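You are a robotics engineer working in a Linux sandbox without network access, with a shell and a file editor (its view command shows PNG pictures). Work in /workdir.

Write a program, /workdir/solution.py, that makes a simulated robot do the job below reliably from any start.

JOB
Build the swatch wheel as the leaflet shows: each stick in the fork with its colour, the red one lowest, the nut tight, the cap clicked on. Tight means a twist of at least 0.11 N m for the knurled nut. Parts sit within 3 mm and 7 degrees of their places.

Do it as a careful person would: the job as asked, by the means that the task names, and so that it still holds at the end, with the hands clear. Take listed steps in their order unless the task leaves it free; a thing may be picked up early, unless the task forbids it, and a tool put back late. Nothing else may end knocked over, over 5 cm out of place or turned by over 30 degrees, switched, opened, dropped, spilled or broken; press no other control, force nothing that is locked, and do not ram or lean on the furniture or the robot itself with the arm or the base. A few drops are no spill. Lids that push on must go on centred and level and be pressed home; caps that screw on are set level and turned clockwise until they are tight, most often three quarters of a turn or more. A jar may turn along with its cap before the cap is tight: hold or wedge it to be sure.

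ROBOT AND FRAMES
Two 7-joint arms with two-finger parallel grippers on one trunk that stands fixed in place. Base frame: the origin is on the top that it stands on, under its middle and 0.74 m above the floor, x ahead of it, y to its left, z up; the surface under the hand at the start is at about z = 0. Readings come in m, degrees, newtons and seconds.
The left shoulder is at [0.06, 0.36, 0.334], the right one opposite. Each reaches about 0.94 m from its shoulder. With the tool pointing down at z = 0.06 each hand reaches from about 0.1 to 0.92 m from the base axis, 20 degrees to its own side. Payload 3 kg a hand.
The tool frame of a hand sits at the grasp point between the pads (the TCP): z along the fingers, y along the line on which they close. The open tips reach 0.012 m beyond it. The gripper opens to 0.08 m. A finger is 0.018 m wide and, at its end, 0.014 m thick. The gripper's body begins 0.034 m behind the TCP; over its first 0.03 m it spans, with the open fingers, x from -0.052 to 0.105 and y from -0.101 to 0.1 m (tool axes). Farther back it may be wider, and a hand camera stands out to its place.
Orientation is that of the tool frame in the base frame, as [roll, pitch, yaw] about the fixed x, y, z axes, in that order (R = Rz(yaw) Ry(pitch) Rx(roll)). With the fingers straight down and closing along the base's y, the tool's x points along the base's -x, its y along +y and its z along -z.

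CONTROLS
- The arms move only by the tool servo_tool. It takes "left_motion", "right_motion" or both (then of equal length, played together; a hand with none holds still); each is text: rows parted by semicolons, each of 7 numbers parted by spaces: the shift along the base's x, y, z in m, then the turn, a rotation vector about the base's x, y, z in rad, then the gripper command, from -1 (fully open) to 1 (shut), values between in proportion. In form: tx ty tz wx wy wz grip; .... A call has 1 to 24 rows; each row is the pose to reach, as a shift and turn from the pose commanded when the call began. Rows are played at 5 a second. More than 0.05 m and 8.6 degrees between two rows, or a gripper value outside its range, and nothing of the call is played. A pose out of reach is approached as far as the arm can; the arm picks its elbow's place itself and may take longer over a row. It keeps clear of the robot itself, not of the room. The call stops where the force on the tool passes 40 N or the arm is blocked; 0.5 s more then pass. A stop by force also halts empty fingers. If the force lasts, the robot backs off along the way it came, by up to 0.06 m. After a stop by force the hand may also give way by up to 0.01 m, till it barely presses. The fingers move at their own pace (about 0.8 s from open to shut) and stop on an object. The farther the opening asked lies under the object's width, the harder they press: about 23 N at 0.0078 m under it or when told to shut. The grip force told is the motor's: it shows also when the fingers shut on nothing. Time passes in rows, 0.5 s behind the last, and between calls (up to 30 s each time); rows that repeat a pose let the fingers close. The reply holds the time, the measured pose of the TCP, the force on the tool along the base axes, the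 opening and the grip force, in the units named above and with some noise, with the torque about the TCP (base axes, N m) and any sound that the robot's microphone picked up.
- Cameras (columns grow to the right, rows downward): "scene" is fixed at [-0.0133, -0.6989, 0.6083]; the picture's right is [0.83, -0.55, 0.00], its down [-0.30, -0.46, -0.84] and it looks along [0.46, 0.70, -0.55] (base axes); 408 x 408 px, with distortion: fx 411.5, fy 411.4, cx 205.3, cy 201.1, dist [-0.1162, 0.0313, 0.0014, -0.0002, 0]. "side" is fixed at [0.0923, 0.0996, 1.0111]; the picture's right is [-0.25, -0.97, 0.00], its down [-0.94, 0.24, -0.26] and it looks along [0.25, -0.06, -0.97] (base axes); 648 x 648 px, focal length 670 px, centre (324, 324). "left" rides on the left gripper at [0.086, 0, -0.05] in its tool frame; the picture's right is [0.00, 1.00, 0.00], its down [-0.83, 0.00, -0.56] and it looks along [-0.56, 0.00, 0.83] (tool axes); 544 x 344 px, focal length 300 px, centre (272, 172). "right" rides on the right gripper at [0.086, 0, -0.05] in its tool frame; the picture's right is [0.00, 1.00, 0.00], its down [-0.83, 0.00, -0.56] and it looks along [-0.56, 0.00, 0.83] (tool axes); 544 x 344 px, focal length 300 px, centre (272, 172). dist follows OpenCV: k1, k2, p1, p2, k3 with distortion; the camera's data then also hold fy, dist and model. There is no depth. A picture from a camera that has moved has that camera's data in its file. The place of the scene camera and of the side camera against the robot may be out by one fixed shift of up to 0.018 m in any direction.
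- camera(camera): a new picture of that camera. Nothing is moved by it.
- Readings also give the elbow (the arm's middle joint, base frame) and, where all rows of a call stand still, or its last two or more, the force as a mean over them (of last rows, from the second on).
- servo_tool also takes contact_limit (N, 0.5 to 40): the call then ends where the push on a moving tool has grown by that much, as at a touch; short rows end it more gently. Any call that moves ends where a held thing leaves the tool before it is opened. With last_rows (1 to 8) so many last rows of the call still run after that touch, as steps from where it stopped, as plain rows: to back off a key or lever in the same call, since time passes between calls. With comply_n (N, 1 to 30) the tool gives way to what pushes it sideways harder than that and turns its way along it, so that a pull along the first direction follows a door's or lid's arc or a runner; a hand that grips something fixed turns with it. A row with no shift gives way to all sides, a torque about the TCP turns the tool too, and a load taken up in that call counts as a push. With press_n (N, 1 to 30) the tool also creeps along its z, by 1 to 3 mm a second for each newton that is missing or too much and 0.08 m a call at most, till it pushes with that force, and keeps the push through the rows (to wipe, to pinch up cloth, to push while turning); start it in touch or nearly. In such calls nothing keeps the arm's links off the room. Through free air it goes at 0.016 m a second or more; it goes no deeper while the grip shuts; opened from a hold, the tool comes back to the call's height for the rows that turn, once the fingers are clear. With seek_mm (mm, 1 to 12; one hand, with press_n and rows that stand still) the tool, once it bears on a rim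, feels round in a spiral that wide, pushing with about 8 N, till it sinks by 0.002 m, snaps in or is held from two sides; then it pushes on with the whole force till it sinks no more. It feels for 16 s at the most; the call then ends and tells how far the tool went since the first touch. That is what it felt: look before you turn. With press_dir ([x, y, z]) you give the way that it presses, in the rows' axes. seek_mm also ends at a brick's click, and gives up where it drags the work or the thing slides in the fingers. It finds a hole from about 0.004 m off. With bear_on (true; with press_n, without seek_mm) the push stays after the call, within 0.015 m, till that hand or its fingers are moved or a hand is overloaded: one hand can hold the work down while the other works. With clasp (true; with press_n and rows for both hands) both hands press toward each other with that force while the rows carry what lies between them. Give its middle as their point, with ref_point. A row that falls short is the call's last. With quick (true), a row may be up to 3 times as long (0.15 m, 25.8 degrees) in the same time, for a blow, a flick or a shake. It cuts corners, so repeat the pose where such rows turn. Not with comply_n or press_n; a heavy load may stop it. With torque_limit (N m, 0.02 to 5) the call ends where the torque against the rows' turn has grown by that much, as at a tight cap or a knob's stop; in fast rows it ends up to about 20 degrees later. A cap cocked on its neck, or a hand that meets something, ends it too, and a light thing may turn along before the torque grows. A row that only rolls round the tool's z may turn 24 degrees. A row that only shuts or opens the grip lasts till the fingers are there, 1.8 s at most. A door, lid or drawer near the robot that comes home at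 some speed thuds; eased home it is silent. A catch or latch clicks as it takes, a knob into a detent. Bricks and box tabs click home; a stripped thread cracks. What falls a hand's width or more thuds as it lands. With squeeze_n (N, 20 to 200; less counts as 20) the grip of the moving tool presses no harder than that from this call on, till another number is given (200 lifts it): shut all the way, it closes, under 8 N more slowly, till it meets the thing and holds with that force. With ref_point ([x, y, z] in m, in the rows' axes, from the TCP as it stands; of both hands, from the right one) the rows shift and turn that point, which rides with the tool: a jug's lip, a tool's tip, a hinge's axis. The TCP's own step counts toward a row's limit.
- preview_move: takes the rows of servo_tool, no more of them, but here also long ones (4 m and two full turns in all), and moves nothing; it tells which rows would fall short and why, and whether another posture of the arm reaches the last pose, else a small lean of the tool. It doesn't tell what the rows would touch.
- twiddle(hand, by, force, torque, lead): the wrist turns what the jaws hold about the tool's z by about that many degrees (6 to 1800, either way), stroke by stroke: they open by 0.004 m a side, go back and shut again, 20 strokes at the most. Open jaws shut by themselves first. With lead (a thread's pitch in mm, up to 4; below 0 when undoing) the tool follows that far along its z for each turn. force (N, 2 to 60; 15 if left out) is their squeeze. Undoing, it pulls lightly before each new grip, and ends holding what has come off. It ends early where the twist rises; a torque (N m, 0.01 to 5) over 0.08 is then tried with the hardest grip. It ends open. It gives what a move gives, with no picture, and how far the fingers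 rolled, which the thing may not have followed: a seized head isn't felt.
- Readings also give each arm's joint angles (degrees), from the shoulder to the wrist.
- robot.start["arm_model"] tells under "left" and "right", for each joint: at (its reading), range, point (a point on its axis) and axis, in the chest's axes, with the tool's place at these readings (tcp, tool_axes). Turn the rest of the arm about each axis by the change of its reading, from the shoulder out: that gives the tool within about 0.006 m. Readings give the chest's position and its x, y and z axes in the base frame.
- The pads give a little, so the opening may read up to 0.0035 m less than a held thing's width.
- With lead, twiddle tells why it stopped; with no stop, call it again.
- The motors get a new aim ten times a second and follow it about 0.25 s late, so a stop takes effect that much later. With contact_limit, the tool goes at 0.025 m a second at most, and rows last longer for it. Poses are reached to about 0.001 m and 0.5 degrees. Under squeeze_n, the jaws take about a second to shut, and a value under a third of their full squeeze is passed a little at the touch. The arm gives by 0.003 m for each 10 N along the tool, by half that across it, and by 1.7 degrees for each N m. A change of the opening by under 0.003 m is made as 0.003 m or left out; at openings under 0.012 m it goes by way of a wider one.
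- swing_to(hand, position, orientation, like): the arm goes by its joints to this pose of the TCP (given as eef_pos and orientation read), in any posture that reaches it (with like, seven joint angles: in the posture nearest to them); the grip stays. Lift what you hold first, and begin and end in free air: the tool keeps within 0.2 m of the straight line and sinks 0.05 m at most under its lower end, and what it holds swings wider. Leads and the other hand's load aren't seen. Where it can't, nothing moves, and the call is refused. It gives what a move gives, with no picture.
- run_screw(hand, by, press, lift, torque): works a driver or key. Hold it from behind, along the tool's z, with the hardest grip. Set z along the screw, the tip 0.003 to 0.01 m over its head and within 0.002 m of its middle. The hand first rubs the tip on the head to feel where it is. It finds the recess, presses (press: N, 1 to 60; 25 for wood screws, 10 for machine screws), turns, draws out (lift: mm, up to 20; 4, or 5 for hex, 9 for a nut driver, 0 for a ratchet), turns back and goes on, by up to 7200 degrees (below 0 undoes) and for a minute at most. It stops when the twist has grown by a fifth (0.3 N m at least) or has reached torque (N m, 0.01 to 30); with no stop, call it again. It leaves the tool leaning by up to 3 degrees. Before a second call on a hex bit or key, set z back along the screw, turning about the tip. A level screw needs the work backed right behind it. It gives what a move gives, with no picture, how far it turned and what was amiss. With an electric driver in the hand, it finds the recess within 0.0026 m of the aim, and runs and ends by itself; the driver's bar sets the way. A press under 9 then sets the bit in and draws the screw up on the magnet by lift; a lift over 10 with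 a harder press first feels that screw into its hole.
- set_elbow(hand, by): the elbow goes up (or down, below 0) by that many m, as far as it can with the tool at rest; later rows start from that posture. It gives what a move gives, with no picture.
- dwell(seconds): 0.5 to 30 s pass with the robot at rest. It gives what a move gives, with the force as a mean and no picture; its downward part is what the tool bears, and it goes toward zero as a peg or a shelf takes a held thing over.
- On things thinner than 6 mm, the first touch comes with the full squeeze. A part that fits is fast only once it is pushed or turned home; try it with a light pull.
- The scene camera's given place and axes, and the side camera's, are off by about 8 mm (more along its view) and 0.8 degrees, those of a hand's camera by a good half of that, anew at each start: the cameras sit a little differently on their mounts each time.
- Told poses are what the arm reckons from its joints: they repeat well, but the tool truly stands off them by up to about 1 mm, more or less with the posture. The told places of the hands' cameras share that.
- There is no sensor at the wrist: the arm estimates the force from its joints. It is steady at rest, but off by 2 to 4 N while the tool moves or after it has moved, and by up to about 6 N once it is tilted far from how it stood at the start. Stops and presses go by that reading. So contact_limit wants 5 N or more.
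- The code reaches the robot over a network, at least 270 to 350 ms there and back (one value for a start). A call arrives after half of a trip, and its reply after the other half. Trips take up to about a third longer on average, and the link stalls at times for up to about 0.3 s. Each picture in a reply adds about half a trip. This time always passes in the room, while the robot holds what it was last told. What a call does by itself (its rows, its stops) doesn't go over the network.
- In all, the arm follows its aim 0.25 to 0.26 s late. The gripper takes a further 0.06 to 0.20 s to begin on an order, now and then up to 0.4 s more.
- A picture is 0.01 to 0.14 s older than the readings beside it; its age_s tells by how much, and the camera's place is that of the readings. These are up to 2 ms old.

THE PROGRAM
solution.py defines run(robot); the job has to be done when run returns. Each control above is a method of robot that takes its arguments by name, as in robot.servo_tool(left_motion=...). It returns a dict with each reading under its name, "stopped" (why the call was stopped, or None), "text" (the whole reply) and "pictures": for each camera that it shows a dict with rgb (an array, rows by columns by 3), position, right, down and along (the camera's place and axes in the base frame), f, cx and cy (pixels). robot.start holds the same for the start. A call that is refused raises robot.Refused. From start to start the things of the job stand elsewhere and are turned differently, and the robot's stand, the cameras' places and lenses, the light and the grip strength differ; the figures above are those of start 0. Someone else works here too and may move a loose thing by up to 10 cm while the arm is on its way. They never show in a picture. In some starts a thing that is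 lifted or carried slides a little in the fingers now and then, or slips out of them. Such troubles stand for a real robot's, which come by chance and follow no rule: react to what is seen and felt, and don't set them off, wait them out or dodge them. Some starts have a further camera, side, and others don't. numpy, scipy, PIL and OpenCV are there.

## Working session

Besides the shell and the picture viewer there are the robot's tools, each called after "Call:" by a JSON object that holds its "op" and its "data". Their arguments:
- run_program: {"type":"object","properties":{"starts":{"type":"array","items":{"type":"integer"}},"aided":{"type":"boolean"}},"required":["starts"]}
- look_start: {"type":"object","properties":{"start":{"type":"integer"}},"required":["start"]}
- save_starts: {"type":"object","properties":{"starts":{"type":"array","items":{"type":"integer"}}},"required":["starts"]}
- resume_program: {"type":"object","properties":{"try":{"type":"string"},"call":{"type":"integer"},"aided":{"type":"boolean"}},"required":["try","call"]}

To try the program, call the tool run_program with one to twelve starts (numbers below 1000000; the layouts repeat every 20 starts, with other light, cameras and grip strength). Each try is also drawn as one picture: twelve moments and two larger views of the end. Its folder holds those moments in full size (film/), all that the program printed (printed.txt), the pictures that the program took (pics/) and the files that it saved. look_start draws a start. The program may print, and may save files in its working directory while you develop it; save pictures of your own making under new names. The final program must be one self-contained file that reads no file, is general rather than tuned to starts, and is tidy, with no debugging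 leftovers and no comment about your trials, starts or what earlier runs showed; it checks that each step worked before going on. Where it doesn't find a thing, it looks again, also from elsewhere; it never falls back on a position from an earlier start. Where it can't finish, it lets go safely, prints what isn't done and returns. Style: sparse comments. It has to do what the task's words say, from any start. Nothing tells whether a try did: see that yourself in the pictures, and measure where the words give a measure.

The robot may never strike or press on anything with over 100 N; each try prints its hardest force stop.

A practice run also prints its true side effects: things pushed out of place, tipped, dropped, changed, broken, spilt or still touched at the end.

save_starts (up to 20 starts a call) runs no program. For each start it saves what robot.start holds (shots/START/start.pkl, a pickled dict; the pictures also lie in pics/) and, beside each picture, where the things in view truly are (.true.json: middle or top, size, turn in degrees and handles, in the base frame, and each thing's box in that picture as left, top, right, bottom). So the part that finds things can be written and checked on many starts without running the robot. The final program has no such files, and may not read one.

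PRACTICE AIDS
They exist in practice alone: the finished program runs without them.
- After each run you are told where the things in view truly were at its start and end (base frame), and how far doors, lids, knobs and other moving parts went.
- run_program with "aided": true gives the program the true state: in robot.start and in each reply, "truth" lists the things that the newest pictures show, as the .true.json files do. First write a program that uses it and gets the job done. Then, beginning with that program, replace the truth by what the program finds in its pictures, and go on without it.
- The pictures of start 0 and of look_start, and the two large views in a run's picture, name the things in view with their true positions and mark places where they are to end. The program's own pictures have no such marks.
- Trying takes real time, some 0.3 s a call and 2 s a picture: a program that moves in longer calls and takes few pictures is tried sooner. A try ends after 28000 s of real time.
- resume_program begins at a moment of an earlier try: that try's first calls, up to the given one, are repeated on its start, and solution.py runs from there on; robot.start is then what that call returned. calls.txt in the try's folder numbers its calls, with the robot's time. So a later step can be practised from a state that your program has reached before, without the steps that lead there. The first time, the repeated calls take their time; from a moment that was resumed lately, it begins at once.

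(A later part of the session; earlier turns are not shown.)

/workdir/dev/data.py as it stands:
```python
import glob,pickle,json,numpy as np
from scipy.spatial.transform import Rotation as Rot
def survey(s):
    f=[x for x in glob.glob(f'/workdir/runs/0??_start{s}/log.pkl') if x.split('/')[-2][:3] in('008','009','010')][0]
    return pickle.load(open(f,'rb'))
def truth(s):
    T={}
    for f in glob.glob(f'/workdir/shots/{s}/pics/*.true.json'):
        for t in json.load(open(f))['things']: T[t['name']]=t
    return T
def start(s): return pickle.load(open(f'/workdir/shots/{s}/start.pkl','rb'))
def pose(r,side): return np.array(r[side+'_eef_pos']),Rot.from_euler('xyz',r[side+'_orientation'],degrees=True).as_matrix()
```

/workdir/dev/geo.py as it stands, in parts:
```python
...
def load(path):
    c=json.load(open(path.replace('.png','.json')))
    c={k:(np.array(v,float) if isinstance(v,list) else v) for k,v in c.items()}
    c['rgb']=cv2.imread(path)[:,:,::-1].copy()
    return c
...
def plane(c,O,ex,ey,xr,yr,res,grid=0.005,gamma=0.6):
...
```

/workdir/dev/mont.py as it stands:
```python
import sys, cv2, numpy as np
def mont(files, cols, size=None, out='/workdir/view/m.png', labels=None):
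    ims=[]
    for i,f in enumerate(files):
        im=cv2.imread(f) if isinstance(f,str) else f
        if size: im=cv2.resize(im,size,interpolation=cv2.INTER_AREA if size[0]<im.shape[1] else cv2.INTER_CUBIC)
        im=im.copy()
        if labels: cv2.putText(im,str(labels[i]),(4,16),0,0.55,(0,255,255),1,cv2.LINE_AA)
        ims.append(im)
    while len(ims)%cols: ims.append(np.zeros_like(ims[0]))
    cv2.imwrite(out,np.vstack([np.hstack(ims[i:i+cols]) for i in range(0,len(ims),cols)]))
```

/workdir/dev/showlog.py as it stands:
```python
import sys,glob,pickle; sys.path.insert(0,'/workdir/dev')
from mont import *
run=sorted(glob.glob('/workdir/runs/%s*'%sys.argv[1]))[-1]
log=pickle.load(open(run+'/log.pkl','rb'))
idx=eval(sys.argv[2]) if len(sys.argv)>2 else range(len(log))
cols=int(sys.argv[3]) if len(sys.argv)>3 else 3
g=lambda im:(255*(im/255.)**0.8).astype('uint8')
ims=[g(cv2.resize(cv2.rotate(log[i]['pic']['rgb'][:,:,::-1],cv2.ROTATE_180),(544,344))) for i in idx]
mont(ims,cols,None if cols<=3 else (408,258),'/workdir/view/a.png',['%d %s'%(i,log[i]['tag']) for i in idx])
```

```bash
cd /workdir; head -42 runs/011_start0/printed.txt
```

```text
updown tcp [-0.1  0.3  0.5] hole [-0.12  0.37  0.5 ] rot [-0.  -0.  -0.1] t 4.8
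updown tcp [0.1 0.8 0.1] hole [0.08 0.87 0.1 ] rot [-0.  -0.  -0.1] t 7.6
updown tcp [ 0.2 -0.3  0.3] hole [ 0.18 -0.23  0.3 ] rot [-0.  -0.  -0.1] t 10.4
updown tcp [-0.   0.1  0.3] hole [-0.02  0.17  0.3 ] rot [-0.  -0.  -0.1] t 13.2
updown tcp [-0.   0.2  0.1] hole [-0.02  0.27  0.1 ] rot [-0.  -0.  -0.1] t 16.1
step tcp [-0.   0.1  0.3] hole [-0.02  0.17  0.3 ] rot [-0.  -0.  -0.1] t 17.3
step tcp [-0.2  0.1 -0.4] hole [-0.22  0.17 -0.4 ] rot [-0.  -0.  -0.1] t 18.5
step tcp [-0.3  0.2  0.2] hole [-0.32  0.27  0.2 ] rot [-0.  -0.  -0.1] t 19.7
step tcp [-0.1  0.2  0.2] hole [-0.12  0.27  0.2 ] rot [-0.  -0.  -0.1] t 20.9
step tcp [-0.1  0.2  0.3] hole [-0.12  0.27  0.3 ] rot [-0.  -0.  -0.1] t 22.1
step tcp [-0.2  0.3  0.1] hole [-0.22  0.37  0.1 ] rot [-0.  -0.  -0.1] t 23.4
step tcp [-0.3  0.1  0.1] hole [-0.32  0.17  0.1 ] rot [-0.  -0.  -0.1] t 24.6
step tcp [-0.2  0.3  0.2] hole [-0.22  0.37  0.2 ] rot [-0.  -0.  -0.1] t 25.8
step tcp [-0.3  0.2 -0.3] hole [-0.32  0.27 -0.3 ] rot [-0.  -0.  -0.1] t 27.0
step tcp [ 0.1  0.2 -0.1] hole [ 0.08  0.27 -0.1 ] rot [-0.  -0.  -0.1] t 28.2
slow tcp [ 0.1 -0.   0.1] hole [0.08 0.07 0.1 ] rot [-0.  -0.  -0.1] t 33.0
slow tcp [-0.2 -0.   0.5] hole [-0.22  0.07  0.5 ] rot [-0.  -0.  -0.1] t 37.7
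slow tcp [-0.   0.4 -0.2] hole [-0.02  0.47 -0.2 ] rot [-0.  -0.  -0.1] t 42.3
slow tcp [0.2 0.5 0.2] hole [0.18 0.57 0.2 ] rot [-0.  -0.  -0.1] t 46.9
fast tcp [-0.  -0.1  0.1] hole [-0.02 -0.03  0.1 ] rot [-0.  -0.  -0.1] t 49.2
fast tcp [ 0.3 -0.3  0.4] hole [ 0.3  -0.23  0.33] rot [ 0.02 -0.1  -0.1 ] t 51.5
fast tcp [0.2 0.1 0.6] hole [0.18 0.17 0.6 ] rot [-0.  -0.  -0.1] t 53.7
fast tcp [-0.   0.3  0.3] hole [-0.02  0.37  0.3 ] rot [-0.  -0.  -0.1] t 56.0
updown tcp [ 0.1  0.3 -0.1] hole [ 0.09  0.25 -0.03] rot [ 0.04 -0.14 -0.1 ] t 64.6
updown tcp [ 0.5 -0.2  0.2] hole [ 0.49 -0.25  0.27] rot [ 0.04 -0.14 -0.1 ] t 67.5
updown tcp [ 0.3 -0.   0.4] hole [ 0.29 -0.05  0.47] rot [ 0.04 -0.14 -0.1 ] t 70.3
updown tcp [-0.1  0.1  0.1] hole [-0.11  0.05  0.17] rot [ 0.04 -0.14 -0.1 ] t 73.1
updown tcp [ 0.3 -0.2  0.2] hole [ 0.29 -0.25  0.27] rot [ 0.04 -0.14 -0.1 ] t 76.0
step tcp [-0.  -0.4  0.1] hole [-0.04 -0.52  0.17] rot [ 0.04 -0.14 -0.2 ] t 77.2
step tcp [ 0.1 -0.3  0.4] hole [ 0.06 -0.42  0.47] rot [ 0.04 -0.14 -0.2 ] t 78.4
step tcp [ 0.1 -0.   0.2] hole [ 0.07 -0.1   0.27] rot [ 0.13 -0.18 -0.2 ] t 79.6
step tcp [-0.   0.2  0.8] hole [-0.04  0.08  0.87] rot [ 0.04 -0.14 -0.2 ] t 80.8
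step tcp [-0.3 -0.1 -0.1] hole [-0.31 -0.15 -0.03] rot [ 0.04 -0.14 -0.1 ] t 82.0
step tcp [-0.1  0.1 -0. ] hole [-0.1   0.06  0.07] rot [ 0.13 -0.18 -0.1 ] t 83.2
step tcp [-0.1  0.2  0.4] hole [-0.13  0.1   0.47] rot [ 0.13 -0.18 -0.2 ] t 84.5
step tcp [-0.2  0.1  0. ] hole [-0.24 -0.02  0.07] rot [ 0.04 -0.14 -0.2 ] t 85.8
step tcp [-0.2  0.1  0.2] hole [-0.24 -0.02  0.27] rot [ 0.04 -0.14 -0.2 ] t 87.0
step tcp [-0.1  0.1 -0.2] hole [-0.13 -0.   -0.13] rot [ 0.13 -0.18 -0.2 ] t 88.2
slow tcp [-0.  -0.2  0.4] hole [-0.04 -0.32  0.47] rot [ 0.04 -0.14 -0.2 ] t 93.0
slow tcp [ 0.2 -0.1  0.1] hole [ 0.16 -0.22  0.17] rot [ 0.04 -0.14 -0.2 ] t 97.7
slow tcp [ 0.2 -0.  -0. ] hole [ 0.16 -0.12  0.07] rot [ 0.04 -0.14 -0.2 ] t 102.3
slow tcp [-0.   0.3  0.2] hole [-0.04  0.18  0.27] rot [ 0.04 -0.14 -0.2 ] t 106.9
```

```bash
cd /workdir; python3 - <<'E'
import sys,pickle; sys.path.insert(0,'dev')
from data import *; from mont import *; from geo import *
log=pickle.load(open('runs/005_start0/explore1.pkl','rb'))
print(len(log), [list(l['pictures'].keys()) if 'pictures' in l else None for l in log][13:], log[-1].keys())
ims=[list(l['pictures'].values())[0]['rgb'][:,:,::-1] for l in log[13:]]
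mont(ims,4,(408,258),'view/a.png',list(range(13,40)))
for s in range(20):
    T=truth(s); print(s, sorted(set(round(t['centre'][2],4) for t in T.values() if 'centre' in t)), start(s)['chest position'], start(s)['chest axes'][0], start(s)['arm_model']['left']['point'][0])
E
```

```text
23 [['right'], ['right'], ['left'], ['left'], ['left'], ['left'], ['left'], ['right'], ['left'], ['right']] dict_keys(['stopped', 'text', 'taken', 'truth', 'pictures', 'tag', 'side', 'arm'])
0 [0.004, 0.006, 0.018] [-0.0, -0.0001, 0.334] [1.0, 0.0, 0.0] [0.06, 0.36, 0.0]
1 [0.004, 0.006, 0.018] [0.0001, 0.0001, 0.334] [1.0, 0.0004, 0.0] [0.06, 0.36, 0.0]
2 [0.004, 0.006, 0.018] [-0.0002, -0.0001, 0.3338] [1.0, 0.0, 0.0] [0.06, 0.36, 0.0]
3 [0.004, 0.006, 0.018] [-0.0001, -0.0, 0.3342] [1.0, 0.0004, 0.0] [0.06, 0.36, 0.0]
4 [0.004, 0.006, 0.018] [0.0001, -0.0001, 0.3339] [1.0, 0.0004, 0.0] [0.06, 0.36, 0.0]
5 [0.004, 0.006, 0.018] [-0.0, 0.0001, 0.3341] [1.0, 0.0, 0.0] [0.06, 0.36, 0.0]
6 [0.004, 0.006, 0.018] [-0.0001, 0.0001, 0.334] [1.0, 0.0, 0.0] [0.06, 0.36, 0.0]
7 [0.004, 0.006, 0.018] [-0.0001, -0.0, 0.334] [1.0, 0.0, 0.0] [0.06, 0.36, 0.0]
8 [0.004, 0.006, 0.018] [-0.0, -0.0003, 0.3341] [1.0, 0.0, 0.0] [0.06, 0.36, 0.0]
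9 [0.004, 0.006, 0.018] [-0.0002, -0.0, 0.3338] [1.0, 0.0, 0.0] [0.06, 0.36, 0.0]
10 [0.004, 0.006, 0.018] [-0.0001, -0.0001, 0.3342] [1.0, 0.0, 0.0] [0.06, 0.36, 0.0]
11 [0.004, 0.006, 0.018] [0.0001, 0.0001, 0.334] [1.0, 0.0004, 0.0] [0.06, 0.36, 0.0]
12 [0.004, 0.006, 0.018] [0.0001, -0.0002, 0.3338] [1.0, 0.0004, 0.0] [0.06, 0.36, 0.0]
13 [0.004, 0.006, 0.018] [-0.0, 0.0, 0.3339] [1.0, 0.0004, 0.0] [0.06, 0.36, 0.0]
14 [0.004, 0.006, 0.018] [0.0, -0.0001, 0.3339] [1.0, 0.0004, 0.0] [0.06, 0.36, 0.0]
15 [0.004, 0.006, 0.018] [-0.0001, 0.0001, 0.334] [1.0, 0.0, 0.0] [0.06, 0.36, 0.0]
16 [0.004, 0.006, 0.018] [-0.0001, 0.0, 0.3341] [1.0, 0.0, 0.0] [0.06, 0.36, 0.0]
17 [0.004, 0.006, 0.018] [0.0001, 0.0001, 0.334] [1.0, 0.0004, 0.0] [0.06, 0.36, 0.0]
18 [0.004, 0.006, 0.018] [0.0001, -0.0001, 0.3341] [1.0, 0.0004, 0.0] [0.06, 0.36, 0.0]
19 [0.004, 0.006, 0.018] [0.0, -0.0, 0.3339] [1.0, 0.0004, 0.0] [0.06, 0.36, 0.0]
```

View /workdir/view/a.png

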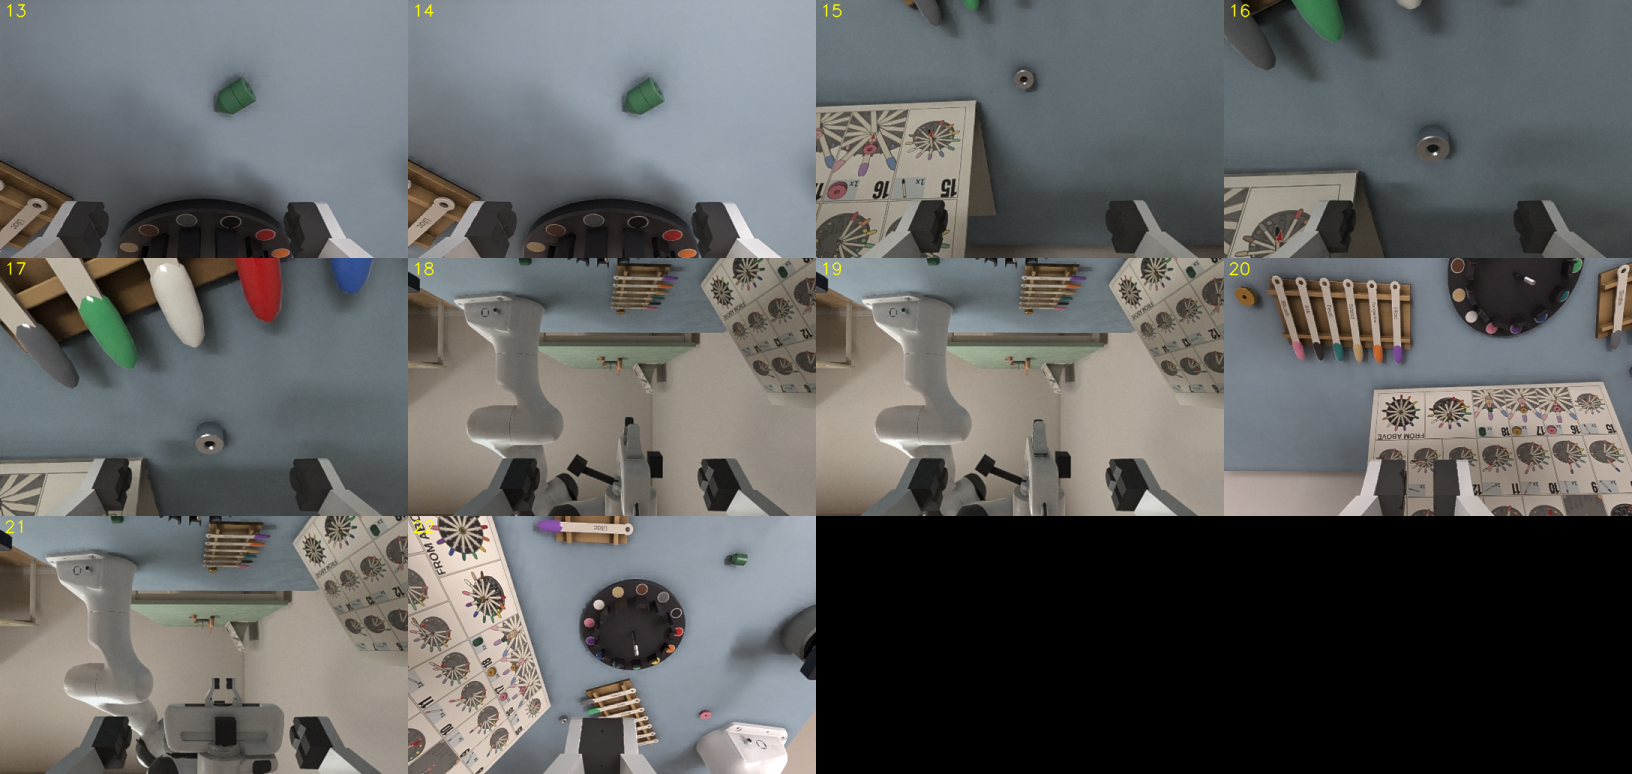

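```bash
cd /workdir; python3 - <<'E'
import sys,pickle; sys.path.insert(0,'dev')
from data import *; from mont import *; from geo import *
log=pickle.load(open('runs/005_start0/explore1.pkl','rb'))
ims=[]
for i,ax in ((18,0),(21,1)):
    l=log[i]; c={k:(np.array(v) if isinstance(v,list) else v) for k,v in l['pictures']['left'].items()}
    p,R=pose(l['arm'],'right')
    print(R.T@(c['position']-p))
    ims.append(plane(c,p,R[:,ax],-R[:,2],(-0.13,0.13),(-0.03,0.13),0.0004,grid=0.02))
cv2.imwrite('view/a.png',np.hstack(ims))
E
```

```text
[0.02798573 0.37859962 0.06135125]
[0.02798591 0.37859962 0.06145125]
```

View /workdir/view/a.png

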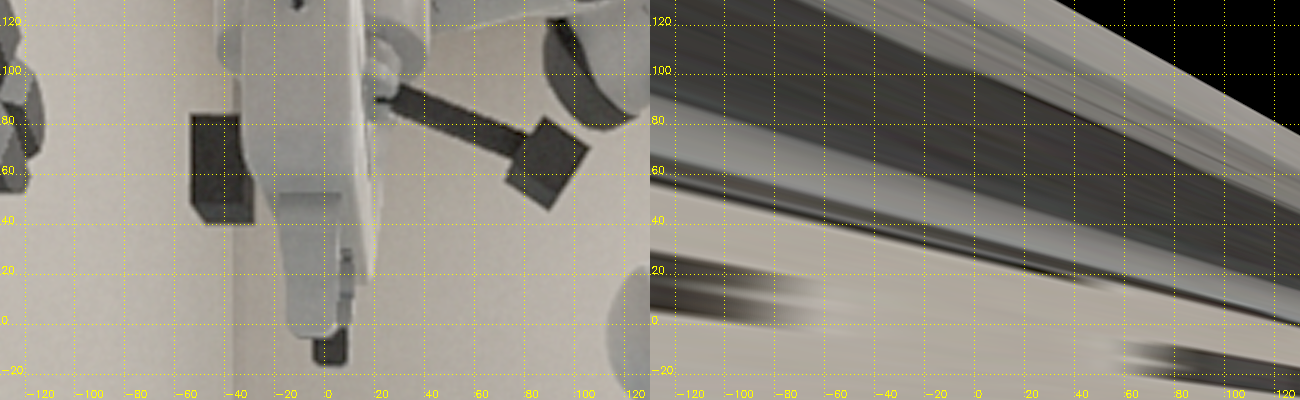

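```bash
cd /workdir
python3 - <<'E'
import sys,pickle; sys.path.insert(0,'dev')
from data import *; from mont import *; from geo import *
log=pickle.load(open('runs/006_start0/log.pkl','rb'))
print([(i,l['tag']) for i,l in enumerate(log)])
E
python3 dev/showlog.py 006 "range(0,12)" 3
```

```text
[(0, 'above collar'), (1, 'at collar'), (2, 'gripped'), (3, 'lifted'), (4, 'over pin'), (5, 'in'), (6, 'in2'), (7, 'after'), (8, 'above stick'), (9, 'at stick'), (10, 'gripped'), (11, 'lifted'), (12, 'high'), (13, 'over pin'), (14, 'in'), (15, 'in2'), (16, 'open'), (17, 'after')]
```

View /workdir/view/a.png

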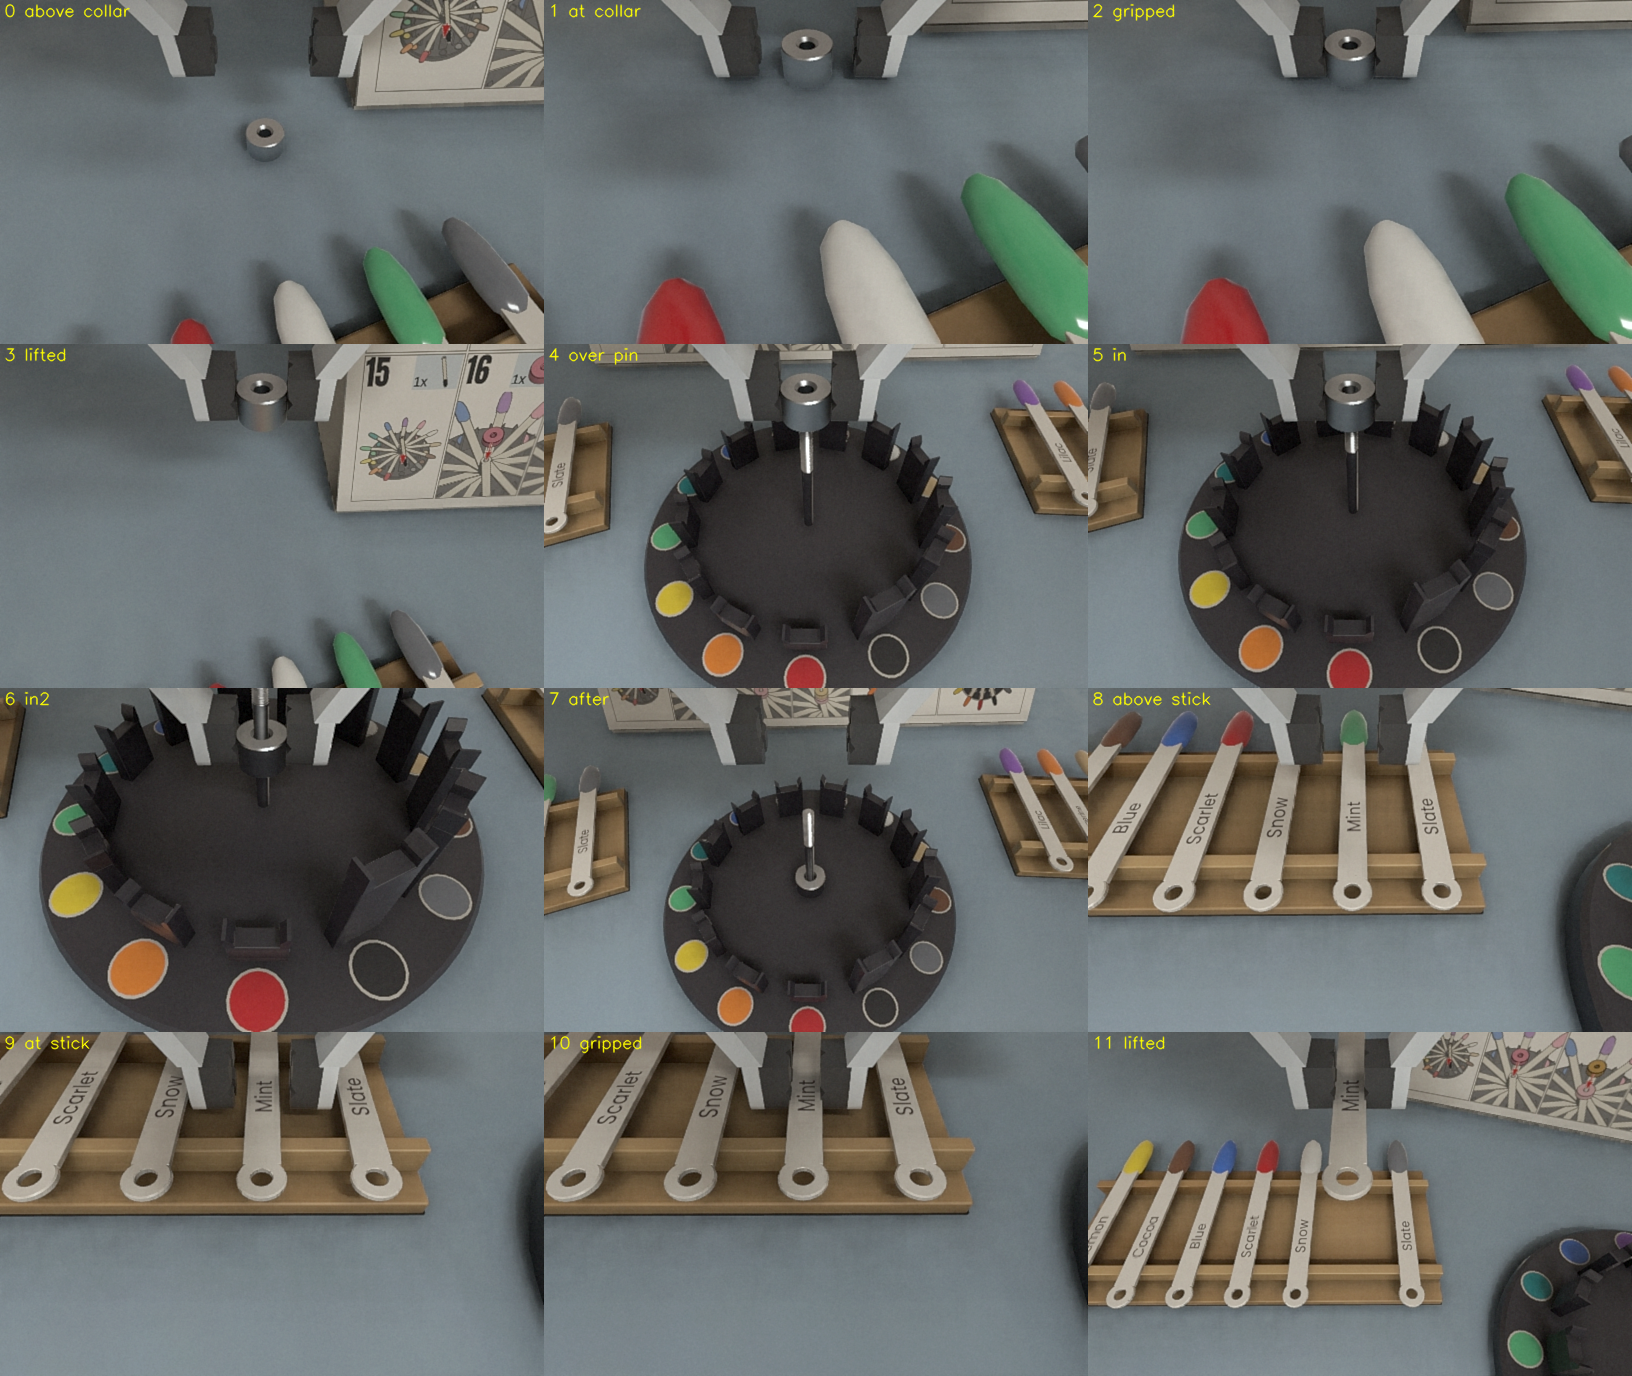

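```bash
cd /workdir; python3 - <<'E'
import sys,pickle; sys.path.insert(0,'dev')
from data import *; from mont import *; from geo import *
log=pickle.load(open('runs/006_start0/log.pkl','rb'))
g=lambda i:(255*(cv2.rotate(log[i]['pic']['rgb'][:,:,::-1],cv2.ROTATE_180)/255.)**0.8).astype('uint8')
top=np.hstack([g(12),g(13),g(17)])
z=lambda i,x,y:cv2.resize(g(i)[y-43:y+43,x-68:x+68],(544,344),interpolation=cv2.INTER_CUBIC)
cv2.imwrite('view/a.png',np.vstack([top,np.hstack([z(12,259,160),z(13,259,160),z(4,262,60)])]))
E
```

```text
(no output)
```

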